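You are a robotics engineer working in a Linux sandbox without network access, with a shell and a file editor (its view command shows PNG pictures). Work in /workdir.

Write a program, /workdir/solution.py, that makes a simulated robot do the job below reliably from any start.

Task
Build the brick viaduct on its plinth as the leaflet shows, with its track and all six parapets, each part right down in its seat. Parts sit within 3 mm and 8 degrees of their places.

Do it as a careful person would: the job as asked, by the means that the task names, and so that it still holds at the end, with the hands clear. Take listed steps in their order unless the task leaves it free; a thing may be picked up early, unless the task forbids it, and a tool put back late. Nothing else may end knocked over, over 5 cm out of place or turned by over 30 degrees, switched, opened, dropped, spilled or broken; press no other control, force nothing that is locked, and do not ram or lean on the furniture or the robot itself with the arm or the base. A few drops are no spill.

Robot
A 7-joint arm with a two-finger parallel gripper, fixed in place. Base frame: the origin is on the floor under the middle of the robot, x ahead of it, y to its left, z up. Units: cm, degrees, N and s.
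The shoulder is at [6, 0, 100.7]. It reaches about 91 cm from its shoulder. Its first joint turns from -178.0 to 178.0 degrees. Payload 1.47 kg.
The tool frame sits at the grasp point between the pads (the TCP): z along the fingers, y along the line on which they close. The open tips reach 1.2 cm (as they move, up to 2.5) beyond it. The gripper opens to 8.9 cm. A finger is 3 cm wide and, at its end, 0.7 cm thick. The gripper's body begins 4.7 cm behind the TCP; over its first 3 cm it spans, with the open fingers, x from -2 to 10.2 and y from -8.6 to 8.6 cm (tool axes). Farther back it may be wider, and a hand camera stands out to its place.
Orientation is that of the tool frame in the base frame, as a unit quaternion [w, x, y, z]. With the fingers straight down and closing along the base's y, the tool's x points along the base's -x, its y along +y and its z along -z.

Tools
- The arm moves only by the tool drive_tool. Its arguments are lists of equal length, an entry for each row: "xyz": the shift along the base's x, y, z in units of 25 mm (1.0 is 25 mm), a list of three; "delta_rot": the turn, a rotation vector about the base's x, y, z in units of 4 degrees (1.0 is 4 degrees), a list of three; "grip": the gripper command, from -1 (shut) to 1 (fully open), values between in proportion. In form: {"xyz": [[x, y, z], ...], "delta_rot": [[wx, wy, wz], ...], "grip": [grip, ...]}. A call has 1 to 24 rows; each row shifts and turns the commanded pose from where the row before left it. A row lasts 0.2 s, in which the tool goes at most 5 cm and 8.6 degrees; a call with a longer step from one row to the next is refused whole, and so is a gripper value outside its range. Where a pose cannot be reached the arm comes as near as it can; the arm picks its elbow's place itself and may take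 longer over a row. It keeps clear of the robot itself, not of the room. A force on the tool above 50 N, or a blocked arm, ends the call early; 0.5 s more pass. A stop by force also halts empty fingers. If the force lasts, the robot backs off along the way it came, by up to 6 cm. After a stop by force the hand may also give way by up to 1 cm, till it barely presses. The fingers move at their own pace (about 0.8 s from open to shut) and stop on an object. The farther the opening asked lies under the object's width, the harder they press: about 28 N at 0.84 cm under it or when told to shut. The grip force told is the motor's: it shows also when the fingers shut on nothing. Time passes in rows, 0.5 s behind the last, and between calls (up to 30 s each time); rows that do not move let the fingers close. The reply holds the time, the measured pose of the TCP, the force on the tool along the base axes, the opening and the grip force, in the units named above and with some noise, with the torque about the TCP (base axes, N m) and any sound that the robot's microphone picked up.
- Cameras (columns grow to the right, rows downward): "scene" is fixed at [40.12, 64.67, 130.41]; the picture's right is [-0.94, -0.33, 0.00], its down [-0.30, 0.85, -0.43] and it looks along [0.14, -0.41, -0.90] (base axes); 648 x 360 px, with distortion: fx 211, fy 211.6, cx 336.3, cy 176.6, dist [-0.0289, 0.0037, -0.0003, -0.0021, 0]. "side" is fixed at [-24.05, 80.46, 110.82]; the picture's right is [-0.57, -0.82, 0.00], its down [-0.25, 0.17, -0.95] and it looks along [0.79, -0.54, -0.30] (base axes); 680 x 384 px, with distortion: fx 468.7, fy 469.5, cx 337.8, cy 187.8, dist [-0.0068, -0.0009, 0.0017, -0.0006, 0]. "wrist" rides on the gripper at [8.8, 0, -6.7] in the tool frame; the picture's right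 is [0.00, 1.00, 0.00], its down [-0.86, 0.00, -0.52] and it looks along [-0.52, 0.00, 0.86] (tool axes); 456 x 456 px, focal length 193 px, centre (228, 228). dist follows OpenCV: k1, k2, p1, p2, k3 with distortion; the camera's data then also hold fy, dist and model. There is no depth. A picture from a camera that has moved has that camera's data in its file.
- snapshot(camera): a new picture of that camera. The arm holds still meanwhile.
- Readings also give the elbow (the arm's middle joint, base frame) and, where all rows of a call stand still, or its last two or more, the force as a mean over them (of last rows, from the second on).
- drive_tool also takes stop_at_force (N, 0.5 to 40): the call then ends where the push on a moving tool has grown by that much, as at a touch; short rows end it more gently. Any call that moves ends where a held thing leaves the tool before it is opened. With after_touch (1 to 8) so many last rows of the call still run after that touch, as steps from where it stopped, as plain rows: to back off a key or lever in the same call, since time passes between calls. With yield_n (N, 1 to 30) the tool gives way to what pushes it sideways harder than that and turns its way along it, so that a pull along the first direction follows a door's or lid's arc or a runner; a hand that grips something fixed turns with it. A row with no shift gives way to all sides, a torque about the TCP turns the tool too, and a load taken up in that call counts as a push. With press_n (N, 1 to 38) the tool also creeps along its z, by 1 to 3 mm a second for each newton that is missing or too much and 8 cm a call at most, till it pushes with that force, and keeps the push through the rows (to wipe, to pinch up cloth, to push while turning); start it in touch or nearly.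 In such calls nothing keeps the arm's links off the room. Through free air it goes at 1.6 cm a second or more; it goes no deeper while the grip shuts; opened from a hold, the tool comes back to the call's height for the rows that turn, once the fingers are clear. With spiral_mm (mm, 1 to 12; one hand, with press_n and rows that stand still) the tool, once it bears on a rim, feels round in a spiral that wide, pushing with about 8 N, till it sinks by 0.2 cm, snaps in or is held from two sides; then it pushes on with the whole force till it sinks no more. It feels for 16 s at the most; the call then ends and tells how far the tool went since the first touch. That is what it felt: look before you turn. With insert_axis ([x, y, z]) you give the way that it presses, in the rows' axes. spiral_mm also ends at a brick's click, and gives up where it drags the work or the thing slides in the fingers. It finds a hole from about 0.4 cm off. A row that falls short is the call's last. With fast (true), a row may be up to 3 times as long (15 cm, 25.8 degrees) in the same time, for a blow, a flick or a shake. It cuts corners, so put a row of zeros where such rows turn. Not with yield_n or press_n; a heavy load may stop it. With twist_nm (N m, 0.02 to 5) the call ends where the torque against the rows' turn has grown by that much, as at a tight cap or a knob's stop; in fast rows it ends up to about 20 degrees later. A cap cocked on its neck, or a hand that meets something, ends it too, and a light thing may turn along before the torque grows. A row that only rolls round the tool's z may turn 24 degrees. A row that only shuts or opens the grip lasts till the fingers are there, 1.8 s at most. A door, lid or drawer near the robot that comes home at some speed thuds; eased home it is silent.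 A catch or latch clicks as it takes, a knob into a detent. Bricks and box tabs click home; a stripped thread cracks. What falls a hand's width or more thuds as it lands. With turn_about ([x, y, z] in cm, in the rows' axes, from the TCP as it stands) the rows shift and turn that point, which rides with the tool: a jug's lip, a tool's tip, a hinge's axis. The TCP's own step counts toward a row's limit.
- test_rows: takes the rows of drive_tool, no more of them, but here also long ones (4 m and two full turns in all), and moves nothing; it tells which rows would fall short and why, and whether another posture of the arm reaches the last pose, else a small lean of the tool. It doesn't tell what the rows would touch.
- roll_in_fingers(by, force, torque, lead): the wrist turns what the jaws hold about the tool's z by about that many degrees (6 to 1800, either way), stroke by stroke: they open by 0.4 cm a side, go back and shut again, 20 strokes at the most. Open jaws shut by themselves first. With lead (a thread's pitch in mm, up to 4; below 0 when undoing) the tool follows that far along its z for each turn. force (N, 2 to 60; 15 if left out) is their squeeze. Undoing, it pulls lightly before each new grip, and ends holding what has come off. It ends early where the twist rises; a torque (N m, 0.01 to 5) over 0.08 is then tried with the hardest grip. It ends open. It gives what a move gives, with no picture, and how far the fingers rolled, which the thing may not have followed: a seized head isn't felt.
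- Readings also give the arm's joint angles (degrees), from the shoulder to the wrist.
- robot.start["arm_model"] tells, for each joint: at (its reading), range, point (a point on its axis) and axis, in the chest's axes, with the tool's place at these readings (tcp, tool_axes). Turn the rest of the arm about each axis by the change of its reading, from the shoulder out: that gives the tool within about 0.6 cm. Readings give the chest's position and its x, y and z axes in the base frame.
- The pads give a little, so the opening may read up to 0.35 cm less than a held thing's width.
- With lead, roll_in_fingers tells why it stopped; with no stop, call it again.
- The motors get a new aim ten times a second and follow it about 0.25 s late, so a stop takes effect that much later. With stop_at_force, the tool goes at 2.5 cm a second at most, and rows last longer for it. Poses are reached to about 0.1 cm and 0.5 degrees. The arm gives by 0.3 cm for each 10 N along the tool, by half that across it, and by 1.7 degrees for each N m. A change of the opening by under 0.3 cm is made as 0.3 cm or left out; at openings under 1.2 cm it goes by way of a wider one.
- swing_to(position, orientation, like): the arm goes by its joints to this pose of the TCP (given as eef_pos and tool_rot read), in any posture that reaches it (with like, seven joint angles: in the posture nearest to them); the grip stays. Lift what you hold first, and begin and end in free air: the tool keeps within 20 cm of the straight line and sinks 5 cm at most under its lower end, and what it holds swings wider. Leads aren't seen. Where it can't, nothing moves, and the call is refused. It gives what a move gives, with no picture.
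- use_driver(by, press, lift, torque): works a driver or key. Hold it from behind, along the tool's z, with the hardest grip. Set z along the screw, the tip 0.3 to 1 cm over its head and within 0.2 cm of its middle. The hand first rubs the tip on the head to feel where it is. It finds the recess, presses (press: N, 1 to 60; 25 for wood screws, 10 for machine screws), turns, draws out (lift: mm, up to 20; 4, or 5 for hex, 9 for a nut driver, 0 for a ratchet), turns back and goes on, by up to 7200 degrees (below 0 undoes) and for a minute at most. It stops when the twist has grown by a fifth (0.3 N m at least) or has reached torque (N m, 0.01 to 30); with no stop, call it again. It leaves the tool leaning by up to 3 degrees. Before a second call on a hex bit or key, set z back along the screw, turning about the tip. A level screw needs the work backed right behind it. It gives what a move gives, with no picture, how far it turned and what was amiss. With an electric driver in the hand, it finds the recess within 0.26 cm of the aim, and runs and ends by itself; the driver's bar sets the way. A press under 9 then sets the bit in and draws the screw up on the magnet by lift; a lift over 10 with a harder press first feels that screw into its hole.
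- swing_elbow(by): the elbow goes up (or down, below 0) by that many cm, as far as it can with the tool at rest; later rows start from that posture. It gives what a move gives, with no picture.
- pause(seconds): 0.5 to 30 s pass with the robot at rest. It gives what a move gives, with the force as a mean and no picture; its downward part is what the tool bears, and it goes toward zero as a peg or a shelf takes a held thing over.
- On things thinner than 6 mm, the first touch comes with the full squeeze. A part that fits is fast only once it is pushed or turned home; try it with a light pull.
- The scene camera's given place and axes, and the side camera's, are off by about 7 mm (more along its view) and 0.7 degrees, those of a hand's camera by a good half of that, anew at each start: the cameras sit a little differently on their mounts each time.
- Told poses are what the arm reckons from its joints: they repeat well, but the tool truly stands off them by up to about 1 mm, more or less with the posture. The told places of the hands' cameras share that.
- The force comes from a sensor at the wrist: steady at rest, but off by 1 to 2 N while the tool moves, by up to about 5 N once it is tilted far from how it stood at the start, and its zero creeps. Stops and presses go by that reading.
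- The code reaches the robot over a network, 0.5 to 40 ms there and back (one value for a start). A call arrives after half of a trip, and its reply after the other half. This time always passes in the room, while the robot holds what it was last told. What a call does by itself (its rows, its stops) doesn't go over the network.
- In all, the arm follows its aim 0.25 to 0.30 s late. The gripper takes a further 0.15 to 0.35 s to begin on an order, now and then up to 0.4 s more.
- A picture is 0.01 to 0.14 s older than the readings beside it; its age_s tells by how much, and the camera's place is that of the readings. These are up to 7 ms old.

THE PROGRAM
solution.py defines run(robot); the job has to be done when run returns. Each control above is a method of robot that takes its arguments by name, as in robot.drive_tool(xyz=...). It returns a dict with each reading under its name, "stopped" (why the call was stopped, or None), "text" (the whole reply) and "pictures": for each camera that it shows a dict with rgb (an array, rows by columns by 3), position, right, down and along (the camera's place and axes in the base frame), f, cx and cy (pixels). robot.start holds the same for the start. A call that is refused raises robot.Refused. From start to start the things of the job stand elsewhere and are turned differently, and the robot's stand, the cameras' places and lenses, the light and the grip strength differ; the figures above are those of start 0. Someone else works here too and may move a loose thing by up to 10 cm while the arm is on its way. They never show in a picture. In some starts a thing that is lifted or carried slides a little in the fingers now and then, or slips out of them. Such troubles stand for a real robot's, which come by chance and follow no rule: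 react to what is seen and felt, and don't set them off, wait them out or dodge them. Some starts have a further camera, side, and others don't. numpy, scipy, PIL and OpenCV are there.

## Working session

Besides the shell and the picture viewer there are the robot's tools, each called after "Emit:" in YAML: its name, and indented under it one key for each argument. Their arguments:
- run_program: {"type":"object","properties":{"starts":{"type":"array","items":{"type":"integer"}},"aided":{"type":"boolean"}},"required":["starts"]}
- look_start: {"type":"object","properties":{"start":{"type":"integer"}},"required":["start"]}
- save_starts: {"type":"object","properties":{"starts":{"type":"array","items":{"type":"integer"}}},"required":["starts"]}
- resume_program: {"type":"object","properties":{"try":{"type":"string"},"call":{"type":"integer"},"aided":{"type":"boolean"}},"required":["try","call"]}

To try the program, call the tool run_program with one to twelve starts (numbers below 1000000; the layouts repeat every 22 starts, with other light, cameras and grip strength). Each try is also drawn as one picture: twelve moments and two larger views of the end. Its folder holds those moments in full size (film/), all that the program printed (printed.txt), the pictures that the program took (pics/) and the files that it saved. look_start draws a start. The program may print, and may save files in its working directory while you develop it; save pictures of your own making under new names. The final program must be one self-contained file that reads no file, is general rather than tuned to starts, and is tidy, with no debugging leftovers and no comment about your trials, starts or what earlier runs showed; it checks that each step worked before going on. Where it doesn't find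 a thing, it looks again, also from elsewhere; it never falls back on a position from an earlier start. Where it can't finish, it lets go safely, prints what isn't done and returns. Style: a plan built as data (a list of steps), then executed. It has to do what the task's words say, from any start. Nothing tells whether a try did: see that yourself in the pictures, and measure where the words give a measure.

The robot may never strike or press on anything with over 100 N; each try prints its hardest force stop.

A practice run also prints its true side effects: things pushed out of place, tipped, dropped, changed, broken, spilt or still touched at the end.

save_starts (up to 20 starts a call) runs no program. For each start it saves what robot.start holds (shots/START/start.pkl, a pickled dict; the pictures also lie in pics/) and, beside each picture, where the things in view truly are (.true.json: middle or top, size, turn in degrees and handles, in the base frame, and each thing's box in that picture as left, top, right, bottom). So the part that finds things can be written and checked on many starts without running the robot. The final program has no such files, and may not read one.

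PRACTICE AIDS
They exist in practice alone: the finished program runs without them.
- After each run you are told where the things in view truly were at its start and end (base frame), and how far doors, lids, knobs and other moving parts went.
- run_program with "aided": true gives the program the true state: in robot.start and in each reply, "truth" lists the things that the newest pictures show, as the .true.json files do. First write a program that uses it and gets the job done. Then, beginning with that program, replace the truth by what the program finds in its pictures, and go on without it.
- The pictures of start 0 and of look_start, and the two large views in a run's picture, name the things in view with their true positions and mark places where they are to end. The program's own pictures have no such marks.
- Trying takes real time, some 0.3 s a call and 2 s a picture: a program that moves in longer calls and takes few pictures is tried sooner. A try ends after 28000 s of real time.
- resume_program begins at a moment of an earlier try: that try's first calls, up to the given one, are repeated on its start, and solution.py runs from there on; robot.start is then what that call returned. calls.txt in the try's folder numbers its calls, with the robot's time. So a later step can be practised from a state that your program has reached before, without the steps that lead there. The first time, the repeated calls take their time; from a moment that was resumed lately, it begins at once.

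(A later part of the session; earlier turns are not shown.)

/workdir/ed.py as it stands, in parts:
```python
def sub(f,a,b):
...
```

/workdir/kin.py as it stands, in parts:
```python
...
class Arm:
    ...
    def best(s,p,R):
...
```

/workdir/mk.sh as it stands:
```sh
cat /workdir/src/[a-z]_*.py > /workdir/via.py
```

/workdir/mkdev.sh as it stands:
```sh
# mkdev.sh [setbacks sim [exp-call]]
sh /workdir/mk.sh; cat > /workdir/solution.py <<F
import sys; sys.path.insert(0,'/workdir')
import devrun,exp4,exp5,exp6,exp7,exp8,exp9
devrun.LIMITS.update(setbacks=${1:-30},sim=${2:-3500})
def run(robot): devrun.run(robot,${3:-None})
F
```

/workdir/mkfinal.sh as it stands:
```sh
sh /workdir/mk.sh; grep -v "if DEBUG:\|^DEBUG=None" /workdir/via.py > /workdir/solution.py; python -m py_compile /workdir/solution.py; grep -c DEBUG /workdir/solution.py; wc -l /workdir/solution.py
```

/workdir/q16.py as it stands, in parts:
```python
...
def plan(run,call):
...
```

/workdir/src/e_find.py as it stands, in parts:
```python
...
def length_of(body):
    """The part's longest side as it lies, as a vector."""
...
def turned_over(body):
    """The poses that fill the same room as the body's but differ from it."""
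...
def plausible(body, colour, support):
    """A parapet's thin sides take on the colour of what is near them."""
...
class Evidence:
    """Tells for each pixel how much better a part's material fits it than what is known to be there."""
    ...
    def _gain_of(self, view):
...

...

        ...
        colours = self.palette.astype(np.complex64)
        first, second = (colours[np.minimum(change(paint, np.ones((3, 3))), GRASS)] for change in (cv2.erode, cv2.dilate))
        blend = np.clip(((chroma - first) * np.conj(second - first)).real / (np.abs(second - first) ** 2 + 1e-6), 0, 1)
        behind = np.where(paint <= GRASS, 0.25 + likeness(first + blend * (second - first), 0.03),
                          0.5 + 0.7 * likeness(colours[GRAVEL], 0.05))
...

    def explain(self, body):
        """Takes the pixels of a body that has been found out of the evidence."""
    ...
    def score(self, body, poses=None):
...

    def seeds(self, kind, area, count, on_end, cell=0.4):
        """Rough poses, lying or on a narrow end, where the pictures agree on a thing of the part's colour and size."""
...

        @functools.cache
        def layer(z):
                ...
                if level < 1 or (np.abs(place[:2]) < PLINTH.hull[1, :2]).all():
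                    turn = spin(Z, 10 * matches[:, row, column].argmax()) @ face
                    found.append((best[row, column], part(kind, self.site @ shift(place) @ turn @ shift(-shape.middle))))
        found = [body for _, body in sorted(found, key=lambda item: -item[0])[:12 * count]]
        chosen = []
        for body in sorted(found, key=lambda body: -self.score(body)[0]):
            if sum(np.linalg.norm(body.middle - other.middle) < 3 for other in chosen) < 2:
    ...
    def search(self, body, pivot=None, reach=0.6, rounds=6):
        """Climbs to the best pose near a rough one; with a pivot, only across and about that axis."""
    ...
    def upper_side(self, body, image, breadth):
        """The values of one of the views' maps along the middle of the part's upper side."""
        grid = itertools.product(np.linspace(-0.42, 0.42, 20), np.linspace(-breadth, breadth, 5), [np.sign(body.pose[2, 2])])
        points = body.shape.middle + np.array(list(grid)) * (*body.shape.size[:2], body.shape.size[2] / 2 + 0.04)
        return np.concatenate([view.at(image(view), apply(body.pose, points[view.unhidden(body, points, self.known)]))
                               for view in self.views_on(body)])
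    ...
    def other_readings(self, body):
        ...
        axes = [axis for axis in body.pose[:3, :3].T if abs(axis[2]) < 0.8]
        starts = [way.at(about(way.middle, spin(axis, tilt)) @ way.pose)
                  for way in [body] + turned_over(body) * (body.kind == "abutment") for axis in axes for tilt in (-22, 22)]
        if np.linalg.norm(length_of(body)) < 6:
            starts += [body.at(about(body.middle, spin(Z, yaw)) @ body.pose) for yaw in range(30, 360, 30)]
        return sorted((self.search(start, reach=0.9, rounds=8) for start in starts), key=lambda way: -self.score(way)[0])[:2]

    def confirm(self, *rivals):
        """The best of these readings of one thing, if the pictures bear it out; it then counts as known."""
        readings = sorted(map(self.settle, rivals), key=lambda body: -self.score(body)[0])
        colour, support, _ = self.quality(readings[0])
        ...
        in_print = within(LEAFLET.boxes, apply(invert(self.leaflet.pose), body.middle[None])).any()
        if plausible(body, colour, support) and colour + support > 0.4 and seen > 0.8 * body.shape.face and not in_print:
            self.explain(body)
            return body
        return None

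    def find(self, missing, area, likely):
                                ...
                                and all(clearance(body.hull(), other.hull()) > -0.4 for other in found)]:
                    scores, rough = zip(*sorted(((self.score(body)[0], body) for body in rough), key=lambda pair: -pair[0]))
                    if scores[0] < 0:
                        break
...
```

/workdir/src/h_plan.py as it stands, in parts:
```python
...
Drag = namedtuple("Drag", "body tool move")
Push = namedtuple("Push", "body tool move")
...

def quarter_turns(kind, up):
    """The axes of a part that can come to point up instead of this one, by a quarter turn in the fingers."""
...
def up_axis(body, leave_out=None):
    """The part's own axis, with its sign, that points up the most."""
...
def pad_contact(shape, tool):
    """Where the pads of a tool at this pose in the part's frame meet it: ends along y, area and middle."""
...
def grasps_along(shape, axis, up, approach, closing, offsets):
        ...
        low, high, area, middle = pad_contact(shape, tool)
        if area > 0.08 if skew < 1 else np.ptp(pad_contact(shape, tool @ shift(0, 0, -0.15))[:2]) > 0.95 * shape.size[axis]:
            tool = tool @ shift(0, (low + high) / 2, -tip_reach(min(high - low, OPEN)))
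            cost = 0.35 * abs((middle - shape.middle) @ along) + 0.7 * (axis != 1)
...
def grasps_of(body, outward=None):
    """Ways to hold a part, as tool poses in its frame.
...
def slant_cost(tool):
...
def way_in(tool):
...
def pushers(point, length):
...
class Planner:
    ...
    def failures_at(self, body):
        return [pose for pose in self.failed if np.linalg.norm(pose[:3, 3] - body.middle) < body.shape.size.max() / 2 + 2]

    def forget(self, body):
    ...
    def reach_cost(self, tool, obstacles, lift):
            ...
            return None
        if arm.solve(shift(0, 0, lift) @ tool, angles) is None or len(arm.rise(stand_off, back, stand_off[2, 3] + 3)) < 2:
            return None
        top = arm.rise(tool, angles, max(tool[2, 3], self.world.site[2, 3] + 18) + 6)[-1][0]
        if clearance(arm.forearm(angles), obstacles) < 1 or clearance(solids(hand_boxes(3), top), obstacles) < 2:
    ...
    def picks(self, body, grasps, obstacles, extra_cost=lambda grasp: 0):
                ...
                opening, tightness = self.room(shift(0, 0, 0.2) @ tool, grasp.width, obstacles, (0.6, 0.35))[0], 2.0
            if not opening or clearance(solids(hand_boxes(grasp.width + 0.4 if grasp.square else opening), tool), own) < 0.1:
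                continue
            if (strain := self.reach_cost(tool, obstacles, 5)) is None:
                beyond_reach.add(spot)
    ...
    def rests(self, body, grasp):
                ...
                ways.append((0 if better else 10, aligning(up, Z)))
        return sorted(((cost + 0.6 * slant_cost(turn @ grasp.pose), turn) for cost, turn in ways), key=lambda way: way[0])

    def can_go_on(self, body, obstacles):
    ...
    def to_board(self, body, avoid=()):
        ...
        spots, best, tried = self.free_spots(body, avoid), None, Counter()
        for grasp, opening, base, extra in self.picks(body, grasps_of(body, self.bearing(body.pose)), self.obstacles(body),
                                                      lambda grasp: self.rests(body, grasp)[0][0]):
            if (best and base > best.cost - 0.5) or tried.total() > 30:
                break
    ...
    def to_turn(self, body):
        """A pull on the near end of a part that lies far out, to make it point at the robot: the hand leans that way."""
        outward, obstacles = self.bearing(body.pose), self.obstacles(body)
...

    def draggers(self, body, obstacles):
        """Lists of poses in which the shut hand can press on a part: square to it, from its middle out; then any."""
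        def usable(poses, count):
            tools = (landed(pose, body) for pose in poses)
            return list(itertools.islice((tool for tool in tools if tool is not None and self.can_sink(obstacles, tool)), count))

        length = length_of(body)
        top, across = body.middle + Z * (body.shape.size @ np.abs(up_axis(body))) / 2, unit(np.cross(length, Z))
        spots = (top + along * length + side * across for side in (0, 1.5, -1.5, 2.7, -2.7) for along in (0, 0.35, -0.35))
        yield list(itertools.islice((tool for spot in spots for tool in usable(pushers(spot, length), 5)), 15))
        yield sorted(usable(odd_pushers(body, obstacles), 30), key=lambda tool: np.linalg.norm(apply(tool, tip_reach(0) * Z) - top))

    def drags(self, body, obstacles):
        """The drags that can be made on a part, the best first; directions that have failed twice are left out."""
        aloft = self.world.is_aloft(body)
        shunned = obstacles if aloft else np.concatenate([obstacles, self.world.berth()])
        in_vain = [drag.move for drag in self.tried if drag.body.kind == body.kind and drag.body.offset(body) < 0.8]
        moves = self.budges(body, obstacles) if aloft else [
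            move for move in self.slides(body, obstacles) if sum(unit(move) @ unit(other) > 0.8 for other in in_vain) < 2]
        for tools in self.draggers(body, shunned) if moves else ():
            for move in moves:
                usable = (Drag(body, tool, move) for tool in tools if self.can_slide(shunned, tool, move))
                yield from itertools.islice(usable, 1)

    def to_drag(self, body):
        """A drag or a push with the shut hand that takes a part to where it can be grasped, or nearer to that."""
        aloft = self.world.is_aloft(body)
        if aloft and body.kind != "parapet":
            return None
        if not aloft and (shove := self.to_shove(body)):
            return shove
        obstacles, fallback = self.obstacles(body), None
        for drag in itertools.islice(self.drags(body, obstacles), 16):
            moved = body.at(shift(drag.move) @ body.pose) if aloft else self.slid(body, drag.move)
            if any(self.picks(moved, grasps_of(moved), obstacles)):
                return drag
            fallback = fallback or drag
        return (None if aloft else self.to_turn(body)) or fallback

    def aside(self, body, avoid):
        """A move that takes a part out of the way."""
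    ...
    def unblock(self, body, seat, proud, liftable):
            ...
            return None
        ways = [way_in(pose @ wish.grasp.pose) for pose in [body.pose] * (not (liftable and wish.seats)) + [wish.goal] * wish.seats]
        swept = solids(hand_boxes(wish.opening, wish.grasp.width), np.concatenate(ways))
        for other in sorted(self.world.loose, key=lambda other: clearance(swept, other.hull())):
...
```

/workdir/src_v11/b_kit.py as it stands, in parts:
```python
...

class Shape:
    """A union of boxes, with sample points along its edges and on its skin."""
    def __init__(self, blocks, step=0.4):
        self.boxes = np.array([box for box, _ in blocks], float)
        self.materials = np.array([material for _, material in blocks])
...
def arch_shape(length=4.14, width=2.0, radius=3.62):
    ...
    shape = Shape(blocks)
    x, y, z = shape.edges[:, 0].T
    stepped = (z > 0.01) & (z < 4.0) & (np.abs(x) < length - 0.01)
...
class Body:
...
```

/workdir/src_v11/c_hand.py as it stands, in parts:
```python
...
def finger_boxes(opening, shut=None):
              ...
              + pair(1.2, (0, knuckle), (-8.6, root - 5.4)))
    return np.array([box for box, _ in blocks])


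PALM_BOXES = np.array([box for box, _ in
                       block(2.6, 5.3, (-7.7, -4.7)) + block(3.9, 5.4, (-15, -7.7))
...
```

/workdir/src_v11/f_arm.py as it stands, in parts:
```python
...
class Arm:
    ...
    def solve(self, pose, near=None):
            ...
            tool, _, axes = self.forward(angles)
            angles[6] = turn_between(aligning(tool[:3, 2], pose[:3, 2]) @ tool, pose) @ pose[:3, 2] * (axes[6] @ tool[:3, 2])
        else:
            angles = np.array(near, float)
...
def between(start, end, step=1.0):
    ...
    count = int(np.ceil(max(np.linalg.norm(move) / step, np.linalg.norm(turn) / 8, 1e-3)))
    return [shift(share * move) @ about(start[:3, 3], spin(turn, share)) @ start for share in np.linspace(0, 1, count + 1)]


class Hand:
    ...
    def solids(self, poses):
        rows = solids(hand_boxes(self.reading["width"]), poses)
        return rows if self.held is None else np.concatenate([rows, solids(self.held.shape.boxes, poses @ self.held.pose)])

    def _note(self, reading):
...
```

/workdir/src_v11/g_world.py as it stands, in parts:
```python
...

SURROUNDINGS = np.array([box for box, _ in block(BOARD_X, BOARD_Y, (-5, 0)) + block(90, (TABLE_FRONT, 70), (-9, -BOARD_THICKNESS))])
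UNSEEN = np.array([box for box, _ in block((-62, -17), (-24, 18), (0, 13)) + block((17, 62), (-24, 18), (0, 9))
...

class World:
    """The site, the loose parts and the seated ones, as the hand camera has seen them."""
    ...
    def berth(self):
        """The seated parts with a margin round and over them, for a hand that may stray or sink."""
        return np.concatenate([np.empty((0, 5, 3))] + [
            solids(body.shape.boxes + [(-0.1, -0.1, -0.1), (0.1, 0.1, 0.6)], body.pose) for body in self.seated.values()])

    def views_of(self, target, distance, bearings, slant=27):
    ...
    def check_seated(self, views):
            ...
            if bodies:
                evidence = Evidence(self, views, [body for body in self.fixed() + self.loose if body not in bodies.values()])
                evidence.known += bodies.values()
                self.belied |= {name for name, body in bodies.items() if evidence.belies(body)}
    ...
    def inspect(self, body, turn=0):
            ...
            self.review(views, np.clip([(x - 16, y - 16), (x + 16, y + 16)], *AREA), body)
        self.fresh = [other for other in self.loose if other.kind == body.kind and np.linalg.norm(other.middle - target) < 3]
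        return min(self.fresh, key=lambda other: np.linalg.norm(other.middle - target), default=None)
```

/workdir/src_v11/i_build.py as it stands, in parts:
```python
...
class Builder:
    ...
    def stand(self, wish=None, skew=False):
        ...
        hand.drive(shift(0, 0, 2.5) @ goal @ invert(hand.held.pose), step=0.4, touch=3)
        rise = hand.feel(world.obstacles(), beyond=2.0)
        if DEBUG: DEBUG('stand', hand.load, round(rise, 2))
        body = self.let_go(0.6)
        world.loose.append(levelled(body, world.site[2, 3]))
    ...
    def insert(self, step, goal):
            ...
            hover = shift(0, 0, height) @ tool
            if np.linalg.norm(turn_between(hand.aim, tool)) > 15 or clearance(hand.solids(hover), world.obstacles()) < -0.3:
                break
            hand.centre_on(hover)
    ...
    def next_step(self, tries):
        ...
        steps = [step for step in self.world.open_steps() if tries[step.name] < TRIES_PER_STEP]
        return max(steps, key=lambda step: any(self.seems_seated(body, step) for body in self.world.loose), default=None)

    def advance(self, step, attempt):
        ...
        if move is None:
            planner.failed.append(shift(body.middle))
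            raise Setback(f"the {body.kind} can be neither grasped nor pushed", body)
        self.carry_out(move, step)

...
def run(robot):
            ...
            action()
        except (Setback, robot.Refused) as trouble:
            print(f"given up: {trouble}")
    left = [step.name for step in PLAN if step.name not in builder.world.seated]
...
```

```bash
cd /workdir && python - <<'E'
from ed import *
# ---- tidy
sub('e_find.py','''        first, second = (colours[np.minimum(change(paint, np.ones((3, 3))), GRASS)] for change in (cv2.erode, cv2.dilate))
''','''        first, second = (colours[np.minimum(change(paint, np.ones((3, 3))), GRASS)]
                         for change in (cv2.erode, cv2.dilate))
''')
sub('e_find.py','''                    turn = spin(Z, 10 * matches[:, row, column].argmax()) @ face
                    found.append((best[row, column], part(kind, self.site @ shift(place) @ turn @ shift(-shape.middle))))
''','''                    turn = spin(Z, 10 * matches[:, row, column].argmax()) @ face @ shift(-shape.middle)
                    found.append((best[row, column], part(kind, self.site @ shift(place) @ turn)))
''')
sub('e_find.py','''        grid = itertools.product(np.linspace(-0.42, 0.42, 20), np.linspace(-breadth, breadth, 5), [np.sign(body.pose[2, 2])])
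        points = body.shape.middle + np.array(list(grid)) * (*body.shape.size[:2], body.shape.size[2] / 2 + 0.04)
''','''        (length, width, height), up = body.shape.size, np.sign(body.pose[2, 2])
        points = body.shape.middle + list(itertools.product(
            length * np.linspace(-0.42, 0.42, 20), width * np.linspace(-breadth, breadth, 5), [up * (height / 2 + 0.04)]))
''')
sub('e_find.py','''        starts = [way.at(about(way.middle, spin(axis, tilt)) @ way.pose)
                  for way in [body] + turned_over(body) * (body.kind == "abutment") for axis in axes for tilt in (-22, 22)]
''','''        ways = [body] + turned_over(body) * (body.kind == "abutment")
        starts = [way.at(about(way.middle, spin(axis, tilt)) @ way.pose)
                  for way, axis, tilt in itertools.product(ways, axes, (-22, 22))]
''')
sub('e_find.py','''        return sorted((self.search(start, reach=0.9, rounds=8) for start in starts), key=lambda way: -self.score(way)[0])[:2]
''','''        return self.best_first(self.search(start, reach=0.9, rounds=8) for start in starts)[:2]
''')
sub('e_find.py','''    def seeds(self''','''    def best_first(self, bodies):
        return sorted(bodies, key=lambda body: -self.score(body)[0])

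    def seeds(self''')
sub('e_find.py','''        for body in sorted(found, key=lambda body: -self.score(body)[0]):''','''        for body in self.best_first(found):''')
sub('e_find.py','''sorted(map(self.settle, rivals), key=lambda body: -self.score(body)[0])''','''self.best_first(map(self.settle, rivals))''')
sub('e_find.py','''        if plausible(body, colour, support) and colour + support > 0.4 and seen > 0.8 * body.shape.face and not in_print:
            self.explain(body)
            return body
        return None
''','''        if in_print or seen <= 0.8 * body.shape.face or colour + support <= 0.4 or not plausible(body, colour, support):
            return None
        self.explain(body)
        return body
''')
sub('e_find.py','''                    scores, rough = zip(*sorted(((self.score(body)[0], body) for body in rough), key=lambda pair: -pair[0]))
''','''                    scored = [(self.score(body)[0], body) for body in rough]
                    scores, rough = zip(*sorted(scored, key=lambda item: -item[0]))
''')
sub('f_arm.py','''            angles[6] = turn_between(aligning(tool[:3, 2], pose[:3, 2]) @ tool, pose) @ pose[:3, 2] * (axes[6] @ tool[:3, 2])
''','''            roll = turn_between(aligning(tool[:3, 2], pose[:3, 2]) @ tool, pose) @ pose[:3, 2]
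            angles[6] = roll * (axes[6] @ tool[:3, 2])
''')
sub('f_arm.py','''    return [shift(share * move) @ about(start[:3, 3], spin(turn, share)) @ start for share in np.linspace(0, 1, count + 1)]
''','''    return [shift(share * move) @ about(start[:3, 3], spin(turn, share)) @ start
            for share in np.linspace(0, 1, count + 1)]
''')
sub('f_arm.py','''        return rows if self.held is None else np.concatenate([rows, solids(self.held.shape.boxes, poses @ self.held.pose)])
''','''        if self.held is None:
            return rows
        return np.concatenate([rows, solids(self.held.shape.boxes, poses @ self.held.pose)])
''')
sub('b_kit.py','''class Shape:''','''def boxes_of(blocks):
    return np.array([box for box, _ in blocks], float)


class Shape:''')
sub('b_kit.py','''self.boxes = np.array([box for box, _ in blocks], float)''','''self.boxes = boxes_of(blocks)''')
sub('c_hand.py','''    return np.array([box for box, _ in blocks])''','''    return boxes_of(blocks)''')
between('c_hand.py','PALM_BOXES = ','@functools.cache','''PALM_BOXES = boxes_of(block(2.6, 5.3, (-7.7, -4.7)) + block(3.9, 5.4, (-15, -7.7))
                      + block((0, 10.3), 1.6, (-5.8, -4.7)) + block((0, 11.3), 1.6, (-12.5, -5.8))
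                      + block((-5.6, 0), 2.2, (-12.7, -8.1)) + block(4.8, 6.5, (-30, -15)))


''')
between('g_world.py','SURROUNDINGS = ','class World','''SURROUNDINGS = boxes_of(block(BOARD_X, BOARD_Y, (-5, 0)) + block(90, (TABLE_FRONT, 70), (-9, -BOARD_THICKNESS)))
UNSEEN = boxes_of(block((-62, -17), (-24, 18), (0, 13)) + block((17, 62), (-24, 18), (0, 9))
                  + block(18, 5.2, (0, 2.2)) + block(18, (-18, -13), (0, 1.5)))
VIADUCT_ROOM = boxes_of(block(20, 7, (3, 40)))


''')
sub('g_world.py','''        return np.concatenate([np.empty((0, 5, 3))] + [
            solids(body.shape.boxes + [(-0.1, -0.1, -0.1), (0.1, 0.1, 0.6)], body.pose) for body in self.seated.values()])
''','''        margin = [(-0.1, -0.1, -0.1), (0.1, 0.1, 0.6)]
        return np.concatenate([np.empty((0, 5, 3))]
                              + [solids(body.shape.boxes + margin, body.pose) for body in self.seated.values()])
''')
sub('g_world.py','''                evidence = Evidence(self, views, [body for body in self.fixed() + self.loose if body not in bodies.values()])
''','''                others = [body for body in self.fixed() + self.loose if body not in bodies.values()]
                evidence = Evidence(self, views, others)
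''')
sub('g_world.py','''        self.fresh = [other for other in self.loose if other.kind == body.kind and np.linalg.norm(other.middle - target) < 3]
''','''        self.fresh = [other for other in self.loose
                      if other.kind == body.kind and np.linalg.norm(other.middle - target) < 3]
''')
sub('h_plan.py','''        if area > 0.08 if skew < 1 else np.ptp(pad_contact(shape, tool @ shift(0, 0, -0.15))[:2]) > 0.95 * shape.size[axis]:
''','''        if skew < 1:
            holds = area > 0.08
        else:
            holds = np.ptp(pad_contact(shape, tool @ shift(0, 0, -0.15))[:2]) > 0.95 * shape.size[axis]
        if holds:
''')
sub('h_plan.py','''        return [pose for pose in self.failed if np.linalg.norm(pose[:3, 3] - body.middle) < body.shape.size.max() / 2 + 2]
''','''        radius = body.shape.size.max() / 2 + 2
        return [pose for pose in self.failed if np.linalg.norm(pose[:3, 3] - body.middle) < radius]
''')
sub('h_plan.py','''        if arm.solve(shift(0, 0, lift) @ tool, angles) is None or len(arm.rise(stand_off, back, stand_off[2, 3] + 3)) < 2:
            return None
''','''        if arm.solve(shift(0, 0, lift) @ tool, angles) is None or not arm.rise(stand_off, back, stand_off[2, 3] + 3)[1:]:
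            return None
''')
sub('h_plan.py','''            if not opening or clearance(solids(hand_boxes(grasp.width + 0.4 if grasp.square else opening), tool), own) < 0.1:
                continue
''','''            if not opening:
                continue
            if clearance(solids(hand_boxes(grasp.width + 0.4 if grasp.square else opening), tool), own) < 0.1:
                continue
''')
sub('h_plan.py','''        return sorted(((cost + 0.6 * slant_cost(turn @ grasp.pose), turn) for cost, turn in ways), key=lambda way: way[0])
''','''        ways = [(cost + 0.6 * slant_cost(turn @ grasp.pose), turn) for cost, turn in ways]
        return sorted(ways, key=lambda way: way[0])
''')
sub('h_plan.py','''        for grasp, opening, base, extra in self.picks(body, grasps_of(body, self.bearing(body.pose)), self.obstacles(body),
                                                      lambda grasp: self.rests(body, grasp)[0][0]):
''','''        picks = self.picks(body, grasps_of(body, self.bearing(body.pose)), self.obstacles(body),
                           lambda grasp: self.rests(body, grasp)[0][0])
        for grasp, opening, base, extra in picks:
''')
sub('h_plan.py','''"""A pull on the near end of a part that lies far out, to make it point at the robot: the hand leans that way."""''','''"""A pull on the near end of a part that lies far out, to make it point the way that the hand must lean."""''')
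between('h_plan.py','    def draggers(self','    def to_drag(self','''    def draggers(self, body, obstacles):
        """Lists of poses in which the shut hand can press on a part: square to it, from its middle out; then any."""
        def usable(poses, count):
            tools = (landed(pose, body) for pose in poses)
            return first(count, (tool for tool in tools if tool is not None and self.can_sink(obstacles, tool)))

        length = length_of(body)
        top, across = body.middle + Z * (body.shape.size @ np.abs(up_axis(body))) / 2, unit(np.cross(length, Z))
        spots = (top + along * length + side * across
                 for side in (0, 1.5, -1.5, 2.7, -2.7) for along in (0, 0.35, -0.35))
        yield first(15, (tool for spot in spots for tool in usable(pushers(spot, length), 5)))
        yield sorted(usable(odd_pushers(body, obstacles), 30),
                     key=lambda tool: np.linalg.norm(apply(tool, tip_reach(0) * Z) - top))

    def drags(self, body, obstacles):
        """The drags that can be made on a part, the best first; directions that have failed twice are left out."""
        if self.world.is_aloft(body):
            moves, shunned = self.budges(body, obstacles), obstacles
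        else:
            in_vain, shunned = self.in_vain(body), np.concatenate([obstacles, self.world.berth()])
            moves = [move for move in self.slides(body, obstacles)
                     if sum(unit(move) @ unit(other) > 0.8 for other in in_vain) < 2]
        for tools in self.draggers(body, shunned) if moves else ():
            for move in moves:
                yield from first(1, (Drag(body, tool, move) for tool in tools if self.can_slide(shunned, tool, move)))

    def in_vain(self, body):
        """The drags and pushes that have left a part where it is."""
        return [move.move for move in self.tried if move.body.kind == body.kind and move.body.offset(body) < 0.8]

    def to_ram(self, body):
        """A push on the end of a part that lies flat, which takes it lengthwise to a better place."""
        length, obstacles = length_of(body), self.obstacles(body)
        shunned = np.concatenate([obstacles, self.world.berth()])
        for move in first(4, (move for move in self.slides(body, obstacles) if abs(unit(move) @ unit(length)) > 0.95)):
            behind = body.middle - length * np.sign(move @ length) * (0.5 + 2.0 / np.linalg.norm(length))
            move = move + 0.8 * unit(move)
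            for tool in pushers(np.r_[behind[:2], body.bottom + 0.2], length):
                if self.can_sink(np.concatenate([shunned, body.hull()]), tool) and self.can_slide(shunned, tool, move):
                    return Push(body, tool, move)
        return None

''')
sub('h_plan.py','''        if not aloft and (shove := self.to_shove(body)):
            return shove
''','''        if not aloft and (push := self.to_shove(body) or (len(self.in_vain(body)) > 1 and self.to_ram(body))):
            return push
''')
sub('h_plan.py','''def quarter_turns(kind, up):''','''def first(count, items):
    return list(itertools.islice(items, count))


def quarter_turns(kind, up):''')
sub('h_plan.py','''        ways = [way_in(pose @ wish.grasp.pose) for pose in [body.pose] * (not (liftable and wish.seats)) + [wish.goal] * wish.seats]
''','''        ends = [body.pose] * (not (liftable and wish.seats)) + [wish.goal] * wish.seats
        ways = [way_in(pose @ wish.grasp.pose) for pose in ends]
''')
sub('i_build.py','''            if np.linalg.norm(turn_between(hand.aim, tool)) > 15 or clearance(hand.solids(hover), world.obstacles()) < -0.3:
''','''            askew = np.linalg.norm(turn_between(hand.aim, tool)) > 15
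            if askew or clearance(hand.solids(hover), world.obstacles()) < -0.3:
''')
sub('i_build.py','''        return max(steps, key=lambda step: any(self.seems_seated(body, step) for body in self.world.loose), default=None)
''','''        return max(steps, default=None,
                   key=lambda step: any(self.seems_seated(body, step) for body in self.world.loose))
''')
E
sed -i 's/to_ram/to_nudge/g' src/h_plan.py
grep -n "\bfirst\b" src/*.py | grep -v '"""\|#' | cut -c1-150; cat q16.py; awk 'length>120 {print FILENAME":"FNR": "length}' src/*.py
```

```text
src/b_kit.py:54:            along, first, second = np.roll(np.eye(3), -axis, 0)
src/b_kit.py:58:            quarters = np.array([first + second, first - second, -first - second, second - first])
src/e_find.py:141:        first, second = (colours[np.minimum(change(paint, np.ones((3, 3))), GRASS)]
src/e_find.py:143:        blend = np.clip(((chroma - first) * np.conj(second - first)).real / (np.abs(second - first) ** 2 + 1e-6), 0, 1)
src/e_find.py:144:        behind = np.where(paint <= GRASS, 0.25 + likeness(first + blend * (second - first), 0.03),
src/f_arm.py:132:        for first in range(0, len(way) - 1, 24):
src/f_arm.py:133:            leg = way[first:first + 25]
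src/h_plan.py:11:def first(count, items):
src/h_plan.py:499:            return first(count, (tool for tool in tools if tool is not None and self.can_sink(obstacles, tool)))
src/h_plan.py:505:        yield first(15, (tool for spot in spots for tool in usable(pushers(spot, length), 5)))
src/h_plan.py:519:                yield from first(1, (Drag(body, tool, move) for tool in tools if self.can_slide(shunned, tool, move)))
src/h_plan.py:529:        for move in first(4, (move for move in self.slides(body, obstacles) if abs(unit(move) @ unit(length)) > 0.95)):
src/i_build.py:151:        With sweep, the open fingers first push it to and fro, so that it drops off its seat's rim.
src/i_build.py:387:        except Setback as first:
src/i_build.py:388:            setback = first
"""replay a recorded plan: q16.py run call"""
from q12 import *
def plan(run,call):
    st,plans,rev=pickle.load(open(f'runs/{run}/states.pkl','rb')); s=plans[call]
    r=R(); r.start=st; w=World(Hand(r),PLAN); w.site,w.mount,w.palette=s['site'],s['mount'],s['palette']; w.leaflet=Body(LEAFLET,s.get('leaflet',leaflet_at(w.site,0,14,0)))
    w.loose=[part(k,p) for k,p in s['loose']]; w.seated={n:part(k,p) for n,(k,p) in s['seated'].items()}
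    b=next(b for b in w.loose if np.allclose(b.pose,s['body'][1])); step=next(p for p in PLAN if p.name==s['step']); return w,b,step
if __name__=='__main__':
  for c in sys.argv[2:]:
    w,b,step=plan(sys.argv[1],int(c)); P=Planner(w); print(step.name,[loc(w,o) for o in w.loose if np.linalg.norm(o.middle-b.middle)<15])
    print(' ->',show(w,P.choose(b,w.site@step.place,FITS[step.kind].proud)))
src/e_find.py:256: 122
src/h_plan.py:186: 121
src/i_build.py:91: 123
```

```bash
cd /workdir && sed -i 's/def first(count/def up_to(count/; s/\bfirst(\(count\|15\|1\|4\),/up_to(\1,/' src/h_plan.py && python - <<'E'
from ed import *
sub('h_plan.py','in itertools.islice(self.drags(body, obstacles), 16):','in itertools.islice(self.drags(body, obstacles), 16):')
sub('e_find.py','''        points = body.shape.middle + list(itertools.product(
            length * np.linspace(-0.42, 0.42, 20), width * np.linspace(-breadth, breadth, 5), [up * (height / 2 + 0.04)]))
''','''        along, across = length * np.linspace(-0.42, 0.42, 20), width * np.linspace(-breadth, breadth, 5)
        points = body.shape.middle + list(itertools.product(along, across, [up * (height / 2 + 0.04)]))
''')
sub('h_plan.py','''        if arm.solve(shift(0, 0, lift) @ tool, angles) is None or not arm.rise(stand_off, back, stand_off[2, 3] + 3)[1:]:
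            return None
''','''        can_rise = len(arm.rise(stand_off, back, stand_off[2, 3] + 3)) > 1
        if not can_rise or arm.solve(shift(0, 0, lift) @ tool, angles) is None:
            return None
''')
sub('i_build.py','''            planner.failed.append(shift(body.middle))
''','''            planner.failed.append(shift(body.middle))
            planner.tried.clear()
''')
E
sh mk.sh; awk 'length>120 && !/DEBUG/ {print FILENAME":"FNR": "length}' src/*.py; python - <<'E'
from q16 import *
for run,c in (('038_start354',1233),('038_start354',1526),('038_start359',1202)):
    w,b,step=plan(run,c); P=Planner(w); t=time.time()
    m=P.to_nudge(b); print(m and (np.round(m.move@w.site[:3,:3],1),round(tilt_of(-m.tool[:3,2])),np.round(apply(invert(w.site)@m.tool,2.5*Z),1)),round(time.time()-t,1))
    print([np.round(x@w.site[:3,:3],1)[:2].tolist() for x in P.slides(b,P.obstacles(b))][:40])
E
python q16.py 038_start360 $(grep -B3 "out of reach" runs/038_start360/diag.txt | grep PLAN | awk '{print $1}' | head -2)
```

```text
None 0.8
[[0.0, -3.0], [-3.2, -3.2], [3.2, -3.2], [-5.2, -3.0], [-13.0, -3.5], [5.2, -3.0], [-30.4, -8.2], [-10.1, -2.7], [-34.8, -9.3], [-34.5, -0.0], [-7.8, -4.5], [-27.5, -7.4], [-15.9, -4.3], [-7.2, -1.9], [7.2, -1.9], [3.0, -5.2], [-3.0, -5.2], [-5.3, -5.3], [-1.1, -1.1], [7.8, -4.5], [1.1, -1.1], [5.3, -5.3], [4.3, -1.2], [-4.3, -1.2], [-18.8, -5.0], [0.0, -6.0], [-31.5, -0.0], [19.5, 0.0], [-10.4, -6.0], [16.5, 0.0], [22.5, 0.0], [-37.5, -0.0], [-6.0, -0.0], [6.0, 0.0], [25.5, 0.0], [-21.7, -5.8], [-10.5, -0.0], [9.0, 0.0], [12.0, 0.0], [-15.0, -0.0]]
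None 0.8
[[3.2, -3.2], [-3.2, -3.2], [0.0, -3.0], [5.2, -3.0], [-5.2, -3.0], [-13.0, -3.5], [-29.0, -7.8], [-31.9, -8.5], [-10.1, -2.7], [-33.0, -0.0], [-36.0, -0.0], [-7.8, -4.5], [-34.8, -9.3], [-15.9, -4.3], [7.2, -1.9], [-7.2, -1.9], [-3.0, -5.2], [7.8, -4.5], [3.0, -5.2], [-1.1, -1.1], [4.3, -1.2], [5.3, -5.3], [-5.3, -5.3], [1.1, -1.1], [-4.3, -1.2], [-18.8, -5.0], [0.0, -6.0], [-26.1, -7.0], [18.0, 0.0], [22.5, 0.0], [-10.4, -6.0], [-21.7, -5.8], [25.5, 0.0], [6.0, 0.0], [9.0, 0.0], [-6.0, -0.0], [-10.5, -0.0], [12.0, 0.0], [-30.0, -0.0], [-13.5, -0.0]]
None 1.3
[[-3.7, 6.5], [-6.4, 6.4], [-11.7, 6.7], [0.0, 6.0], [3.8, 6.5], [6.4, 6.4], [15.9, 4.3], [-9.1, 5.2], [11.7, 6.7], [-26.1, 7.0], [-23.2, 6.2], [-1.2, 4.3], [18.8, 5.0], [-4.2, 4.2], [-18.8, 5.0], [1.2, 4.3], [9.1, 5.2], [4.2, 4.2], [-6.5, 3.7], [21.7, 5.8], [6.5, 3.7], [-15.9, 4.3], [13.0, 3.5], [-13.0, 3.5], [24.6, 6.6], [1.4, 0.4], [-2.6, 1.5], [-0.4, 1.4], [-10.1, 2.7], [5.8, 1.6], [3.9, 2.2], [-5.8, 1.6], [10.1, 2.7], [23.4, 13.5], [17.0, 17.0], [20.8, 12.0], [18.2, 10.5], [26.0, 15.0], [-9.5, 9.5], [19.1, 19.1]]
near middle parapet ['par(-35.99,5.55,4.39 y73 t90)']
 -> par(-35.99,5.55,4.39 y73 t90) -> seat cost 6.9 w0.6 o2.4 t57 sq1
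near middle parapet ['par(-35.99,5.55,4.39 y73 t90)']
 -> par(-35.99,5.55,4.39 y73 t90) -> seat cost 6.9 w0.6 o2.4 t57 sq1
```

```bash
cd /workdir && python - <<'E'
from ed import *
between('h_plan.py','    def to_nudge(self','    def to_drag(self','''    def to_nudge(self, body):
        """A push on the end of a part that lies flat, which takes it lengthwise to a better place."""
        length, obstacles = length_of(body), self.obstacles(body)
        shunned, across = np.concatenate([obstacles, self.world.berth()]), unit(np.cross(length, Z))
        moves = (move for move in self.slides(body, obstacles) if abs(unit(move) @ unit(length)) > 0.99)
        for move, side in itertools.product(up_to(6, moves), (0, 0.6, -0.6)):
            behind = body.middle - unit(move) * (np.linalg.norm(length) / 2 + 2.0) + side * across
            move = move + 0.8 * unit(move)
            for tool in pushers(np.r_[behind[:2], body.bottom + 0.2], length):
                if self.can_sink(np.concatenate([shunned, body.hull()]), tool) and self.can_slide(shunned, tool, move):
                    return Push(body, tool, move)
        return None

''')
E
sh mk.sh; python - <<'E'
from q16 import *
for run,c in (('038_start354',1233),('038_start354',1526),('038_start359',1202)):
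    w,b,step=plan(run,c); P=Planner(w); t=time.time()
    m=P.to_nudge(b); print(m and (np.round(m.move@w.site[:3,:3],1),round(tilt_of(-m.tool[:3,2])),np.round(apply(invert(w.site)@m.tool,2.5*Z),1)),round(time.time()-t,1))
E
grep -A3 -B8 "out of reach" runs/038_start360/diag.txt | cut -c1-150 | head -24
```

```text
(array([-35.3,  -0. ,   0. ]), 38, array([13.3, -6. ,  0.6])) 0.5
(array([-35.3,  -0. ,   0. ]), 38, array([13.2, -6. ,  0.6])) 0.5
None 0.2
1296 2191    confirm par(-35.99,5.55,4.39 y73 t90) [0.51, 0.64, 28.62] 
1296 2191 seen par(-8.99,2.29,13.60 y0 t0) 0.0 0.0 0.0
1296 2191 seen par(0.03,2.40,13.60 y0 t0) 0.0 0.0 0.0
1296 2191 seen par(9.02,2.36,13.60 y-180 t0) 0.0 0.0 0.0
1296 2191 seen par(-9.03,-2.22,13.60 y0 t0) 0.0 0.0 0.0
1296 2191 seen tra(-6.80,0.02,13.28 y0 t0) 0.0 0.0 0.0
1296 2191 seen tra(6.84,0.08,13.28 y0 t0) 0.0 0.0 0.0
1296 2191 PLAN near middle parapet par(-35.99,5.55,4.39 y73 t90) seat cost 7.1 w0.6 o2.4 t70>20 sq1
1297 2196 !! a pose is out of reach
1318 2222 seen par(46.41,-5.51,-0.35 y103 t0) -0.75 0.69 0.0
1318 2222 seen par(-35.99,5.55,4.39 y73 t90) -0.11 0.57 0.4
1318 2222 seen par(-8.99,2.29,13.60 y0 t0) 0.17 0.85 2.4
--
1318 2222 seen tra(6.84,0.08,13.28 y0 t0) 0.91 0.72 4.3
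1328 2238   judge tra(-6.80,0.02,13.28 y0 t0) 0 [-0.0, -0.02] e[-0.0,-0.06,-0.01] t0
1335 2249   judge tra(6.84,0.08,13.28 y0 t0) 0 [-0.0, -0.02] e[0.03,-0.0,-0.01] t0
1344 2262   judge par(-8.99,2.29,13.60 y0 t0) 0 [-0.02, -0.02] e[0.0,0.0,0.01] t0
1351 2273   judge par(0.03,2.40,13.60 y0 t0) 0 [-0.01, -0.03] 
1358 2284   judge par(9.02,2.36,13.60 y-180 t0) 0 [-0.02, -0.03] e[-0.09,-0.02,0.01] t0
1367 2297   judge par(-9.03,-2.22,13.60 y0 t0) 0 [-0.01, -0.01] e[-0.03,-0.0,0.01] t0
1367 2297 PLAN near middle parapet par(-35.99,5.55,4.39 y73 t90) seat cost 9.6 w0.6 o2.4 t70>20 sq1
1368 2301 !! a pose is out of reach
1387 2330 seen par(46.41,-5.51,-0.35 y103 t0) 0.34 0.61 1.4
1387 2330 seen par(-35.99,5.55,4.39 y73 t90) 0.22 0.67 2.0
```

```bash
cd /workdir && sh mkdev.sh && cat solution.py
```

```text
import sys; sys.path.insert(0,'/workdir')
import devrun,exp4,exp5,exp6,exp7,exp8,exp9
devrun.LIMITS.update(setbacks=30,sim=3500)
def run(robot): devrun.run(robot,None)
```

Emit:
run_program:
  starts: [412,413,414,415,416,417,418,419,420,421,422,423]

```text
start 412: the simulator could not run this start; take another

start 413: the simulator could not run this start; take another

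start 414: the simulator could not run this start; take another

start 415: the simulator could not run this start; take another

start 416: the simulator could not run this start; take another

start 417: the simulator could not run this start; take another

start 418: the simulator could not run this start; take another

start 419: the simulator could not run this start; take another

start 420: the simulator could not run this start; take another

start 421: the simulator could not run this start; take another

start 422: the simulator could not run this start; take another

start 423: the simulator could not run this start; take another
```

```bash
cd /workdir; df -h /workdir /tmp | cat; free -m; ls -lt runs | head -8; du -sh runs shots 2>/dev/null; ps aux --sort=-%cpu | head -8 | cut -c1-200; for d in runs/*start41[2-9] runs/*start42[0-3]; do [ -d $d ] && echo $d $(ls $d | tr '\n' ' '); done
```

```text
Filesystem      Size  Used Avail Use% Mounted on
/dev/vda        252G   17G   65G  21% /
/dev/vda        252G   17G   65G  21% /
               total        used        free      shared  buff/cache   available
Mem:            3984         393        3524          13         322        3591
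Swap:              0           0           0
total 684
drwxr-xr-x 5 agent agent 4096 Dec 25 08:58 040_start423
drwxr-xr-x 5 agent agent 4096 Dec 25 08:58 040_start413
drwxr-xr-x 5 agent agent 4096 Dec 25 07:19 040_start419
drwxr-xr-x 5 agent agent 4096 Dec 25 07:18 040_start412
drwxr-xr-x 5 agent agent 4096 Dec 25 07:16 040_start418
drwxr-xr-x 5 agent agent 4096 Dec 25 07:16 040_start416
drwxr-xr-x 5 agent agent 4096 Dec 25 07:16 040_start420
15G	runs
208M	shots
USER       PID %CPU %MEM    VSZ   RSS TTY      STAT START   TIME COMMAND
root        51  1.3  0.0      0     0 ?        S    Dec24  15:30 [kswapd0]
root         1  0.6  0.3  67288 15484 ?        S<Ll Dec24   7:06 /process_api --firecracker-init --addr 0.0.0.0:2024 --max-ws-buffer-size 32768 --block-local-connections --log-vsock-port 5002 --contro
root       353  0.1  0.0      0     0 ?        I<   Dec24   2:03 [kworker/1:1H-kblockd]
root     16931  0.1  0.0      0     0 ?        I    08:58   0:00 [kdamond.0]
root     16315  0.1  0.0      0     0 ?        I    07:06   0:09 [kworker/0:1-cgroup_pidlist_destroy]
root     16814  0.0  0.0      0     0 ?        I    07:12   0:06 [kworker/1:1-cgroup_pidlist_destroy]
runs/040_start412 __pycache__ diag.txt pics printed.txt solution.py via_used.py
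runs/040_start413 __pycache__ diag.txt pics printed.txt solution.py via_used.py
runs/040_start414 __pycache__ diag.txt pics printed.txt solution.py via_used.py
runs/040_start415 __pycache__ diag.txt pics printed.txt solution.py via_used.py
runs/040_start416 __pycache__ diag.txt pics printed.txt solution.py via_used.py
runs/040_start417 __pycache__ diag.txt pics printed.txt solution.py via_used.py
runs/040_start418 __pycache__ diag.txt pics printed.txt solution.py via_used.py
runs/040_start419 __pycache__ diag.txt pics printed.txt solution.py via_used.py
runs/040_start420 __pycache__ diag.txt pics printed.txt solution.py via_used.py
runs/040_start421 __pycache__ diag.txt pics printed.txt solution.py via_used.py
runs/040_start422 __pycache__ diag.txt pics printed.txt solution.py via_used.py
runs/040_start423 __pycache__ diag.txt pics printed.txt solution.py via_used.py
```

```bash
cd /workdir && for d in runs/040_*; do echo "$d pics $(ls $d/pics | wc -l) last: $(tail -1 $d/diag.txt | cut -c1-90) | mod $(stat -c %y $d/diag.txt | cut -c12-19) | $(head -c 200 $d/printed.txt)"; done; ls -lt --time-style=full-iso runs/040_start412/pics | awk '{print $7,$9}' | head -5; ls -lt --time-style=full-iso runs/040_start423/pics | awk '{print $7,$9}' | head -8; dmesg 2>/dev/null | tail -5; du -sh runs/035_start300 runs/035_start300/*
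```

```text
runs/040_start412 pics 46 last:   49   78 PLAN left abutment abu(-30.52,6.49,6.45 y0 t0) seat cost 0.8 w5.2 o7.0 t0>0 sq1 | mod 08:59:05 | 
runs/040_start413 pics 46 last:   49   81 PLAN left abutment abu(-24.63,0.19,6.45 y-52 t0) seat cost 0.9 w5.2 o7.0 t0>0 sq | mod 08:59:25 | 
runs/040_start414 pics 64 last:  121  208 PLAN right pier pie(-22.13,-2.62,5.45 y89 t0) seat cost 1.4 w0.5 o2.3 t0>0 sq1 | mod 08:58:40 | 
runs/040_start415 pics 64 last:  121  281 PLAN right pier pie(-45.18,-17.02,4.25 y19 t0) seat cost 0.5 w4.9 o6.7 t0>0 sq1 | mod 08:58:39 | 
runs/040_start416 pics 56 last:   85  172   hold [-0.01, 0.01, 0.03] [-0.0, -0.0, 0.1] [0.92, 0.79, 0.84, 0.69, 0.66]  | mod 08:58:37 | 
runs/040_start417 pics 58 last:   94  292 PLAN left pier pie(-20.91,0.39,5.45 y173 t0) seat cost 0.5 w4.9 o6.7 t0>0 sq1 | mod 08:58:41 | 
runs/040_start418 pics 56 last:   83  243   hold [-0.02, 0.02, 0.02] [-0.2, -0.2, -0.0] [1.03, 0.6, 0.89, 0.93, 0.75]  | mod 08:58:37 | 
runs/040_start419 pics 46 last:   48   94 PLAN left abutment abu(-40.99,5.93,6.45 y-66 t0) seat cost 1.0 w5.2 o7.0 t0>0 sq | mod 08:59:19 | 
runs/040_start420 pics 56 last:   86  233   hold [0.01, -0.01, 0.01] [-0.1, -0.1, 0.1] [1.03, 0.84, 0.93, 0.81, 0.77]  | mod 08:58:37 | 
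runs/040_start421 pics 66 last:   96  295   insert [0, 0] gap 0.1 seat [-0.03, -0.01] | mod 07:45:53 | 
runs/040_start422 pics 58 last:   97  205 PLAN left pier pie(-25.80,4.90,5.45 y-1 t0) seat cost 0.5 w4.9 o6.7 t0>0 sq1 | mod 08:58:39 | 
runs/040_start423 pics 46 last:   48   90 PLAN left abutment abu(-30.59,6.47,6.45 y0 t0) seat cost 0.8 w5.2 o7.0 t0>0 sq1 | mod 08:59:31 | 
 
00:00:00.000000000 000_scene.json
00:00:00.000000000 000_scene.png
00:00:00.000000000 000_side.json
00:00:00.000000000 000_side.png
 
00:00:00.000000000 000_scene.json
00:00:00.000000000 000_scene.png
00:00:00.000000000 000_side.json
00:00:00.000000000 000_side.png
00:00:00.000000000 000_wrist.json
00:00:00.000000000 000_wrist.png
00:00:00.000000000 003_wrist.jsondu: cannot access 'runs/035_start300': No such file or directory
du: cannot access 'runs/035_start300/*': No such file or directory
```

```bash
cd /workdir && cat > q39.py <<'E'
"""replay the start of a recorded run, to measure memory"""
import sys,pickle,resource,time,numpy as np,cv2
rss=lambda:round(resource.getrusage(resource.RUSAGE_SELF).ru_maxrss/1024)
import via
print('import',rss())
start,log=pickle.load(open(f'runs/{sys.argv[1]}/rec.pkl','rb'))
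class Refused(Exception): pass
class R:
    def __init__(s): s.start=start; s.i=0; s.Refused=Refused
    def __getattr__(s,name):
        def call(**k):
            n,_,o=log[s.i]; s.i+=1; assert n==name,(s.i,n,name)
            if isinstance(o,str): raise Refused(o)
            o=dict(o); o['pictures']={c:dict(p,rgb=cv2.imdecode(p['rgb'],1)) for c,p in (o.get('pictures') or {}).items()}
            return o
        return call
r=R(); b=via.Builder(r); w=b.world
for name in ('locate','tour','review'):
    def wrap(f,name=name):
        def g(*a,**k):
            t=time.process_time(); out=f(*a,**k); print(name,rss(),round(time.process_time()-t,1)); return out
        return g
    setattr(w,name,wrap(getattr(w,name)))
w.explore(0)
pickle.dump([(x.kind,x.pose) for x in w.loose],open(sys.argv[2],'wb')); print(w.missing(),len(w.loose))
E
python q39.py 039_start351 /tmp/a.pkl
```

```text
import 85
locate 162 5.1
tour 249 0.4
review 405 40.9
[] 18
```

```bash
cd /workdir && python - <<'E'
from ed import *
sub('i_build.py','''        rise = hand.feel(world.obstacles(), beyond=2.0)
        if DEBUG: DEBUG('stand', hand.load, round(rise, 2))
''','''        hand.feel(world.obstacles(), beyond=2.0)
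''')
sub('i_build.py','''        except (Setback, robot.Refused) as trouble:
            print(f"given up: {trouble}")''','''        except Exception as trouble:
            print(f"given up: {trouble!r}")''')
E
sh mkfinal.sh; python -m pyflakes solution.py 2>&1 | head; python - <<'E'
import ast,re
src=open('/workdir/solution.py').read(); t=ast.parse(src)
names=[n.id for n in ast.walk(t) if isinstance(n,ast.Name) and isinstance(n.ctx,ast.Load)]+[n.attr for n in ast.walk(t) if isinstance(n,ast.Attribute) and isinstance(n.ctx,ast.Load)]
for n in ast.walk(t):
    if isinstance(n,(ast.FunctionDef,ast.ClassDef)) and n.name not in names and not n.name.startswith('__'): print('unused def',n.name)
    if isinstance(n,ast.Attribute) and isinstance(n.ctx,ast.Store) and n.attr not in names: print('unused attr',n.attr)
    if isinstance(n,ast.FunctionDef):
        st={x.id for x in ast.walk(n) if isinstance(x,ast.Name) and isinstance(x.ctx,ast.Store)}|{a.arg for a in n.args.args}
        ld={x.id for x in ast.walk(n) if isinstance(x,ast.Name) and isinstance(x.ctx,ast.Load)}
        if st-ld-{'_','self'}: print(n.name,'unused',st-ld-{'_','self'})
for n in t.body:
    if isinstance(n,ast.Assign):
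        for x in ast.walk(n.targets[0]):
            if isinstance(x,ast.Name) and x.id not in names: print('unused const',x.id)
print(max(map(len,src.splitlines())), re.findall(r'.*\n\n\n\n.*',src), [l for l in src.splitlines() if '#' in l])
print([m for m in re.findall(r'(.*\n.*\n.*)\n# ----',src)])
print(re.findall(r'(?i).*(?:trial|start \d|earlier run|truth|open\(|pickle).*',src))
E
```

```text
0
2461 /workdir/solution.py
python3.13: No module named pyflakes
arch_shape unused {'y'}
120 [] ['# ------------------------------------------------------------------------------------ geometry', '# ------------------------------------------------------------------------------------- the kit', '# ------------------------------------------------------------------------------------ the hand', '# ------------------------------------------------------------------------------------ pictures', '# ------------------------------------------------------------------------------- finding parts', '# ------------------------------------------------------------------------------------- the arm', '# ---------------------------------------------------------------------------- what stands where', '# ------------------------------------------------------------------------------ choosing a grasp', '# ------------------------------------------------------------------------------------ the plan', "# Offsets to try, in turn, when a part lands on its seat's rim or on a neighbour's end. The second one is", '# wide of the seat, and so tells how high the rim is for a part that may have slid in the fingers.', '# Per kind: the height over its seat from which it is lined up, how proud the fingers may have to let it go,', "# how high it stands on the seat's rim, the height above which it has landed on a neighbour's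 end instead,", '# the rim probes, whether the seat is an open channel, and where along it the part is pressed home.', '# --------------------------------------------------------------------------------- doing the job']
['cv2.setNumThreads(1)\nRANDOM = np.random.default_rng(0)\n', '    return fall\n\n', '            + [Body(STAND, site @ shift(x, -15.5, 0)) for x in (-12.5, -4.5, 4.5, 12.5)] + [Body(PLINTH, site)])\n\n', '    return np.concatenate([finger_boxes(opening, shut), PALM_BOXES])\n\n', '    return View(picture, tool @ mount, tool, reading["width"])\n\n', '        return found\n\n', '        return None\n\n', '        return min(self.fresh, key=lambda other: np.linalg.norm(other.middle - target), default=None)\n\n', '        return self.unblock(body, seat, proud, staged is not None) or staged or self.to_drag(body)\n\n', 'ROUNDS = 3\n\n']
[]
```

```bash
cd /workdir && sed -i 's/    x, y, z = shape.edges\[:, 0\].T/    x, _, z = shape.edges[:, 0].T/' src/b_kit.py && sh mkfinal.sh && cp solution.py final_041.py && python -c "import solution; print(len(solution.PLAN))" && free -m | head -2
```

```text
0
2461 /workdir/solution.py
18
               total        used        free      shared  buff/cache   available
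Mem:            3984         433        3320          13         485        3550
```

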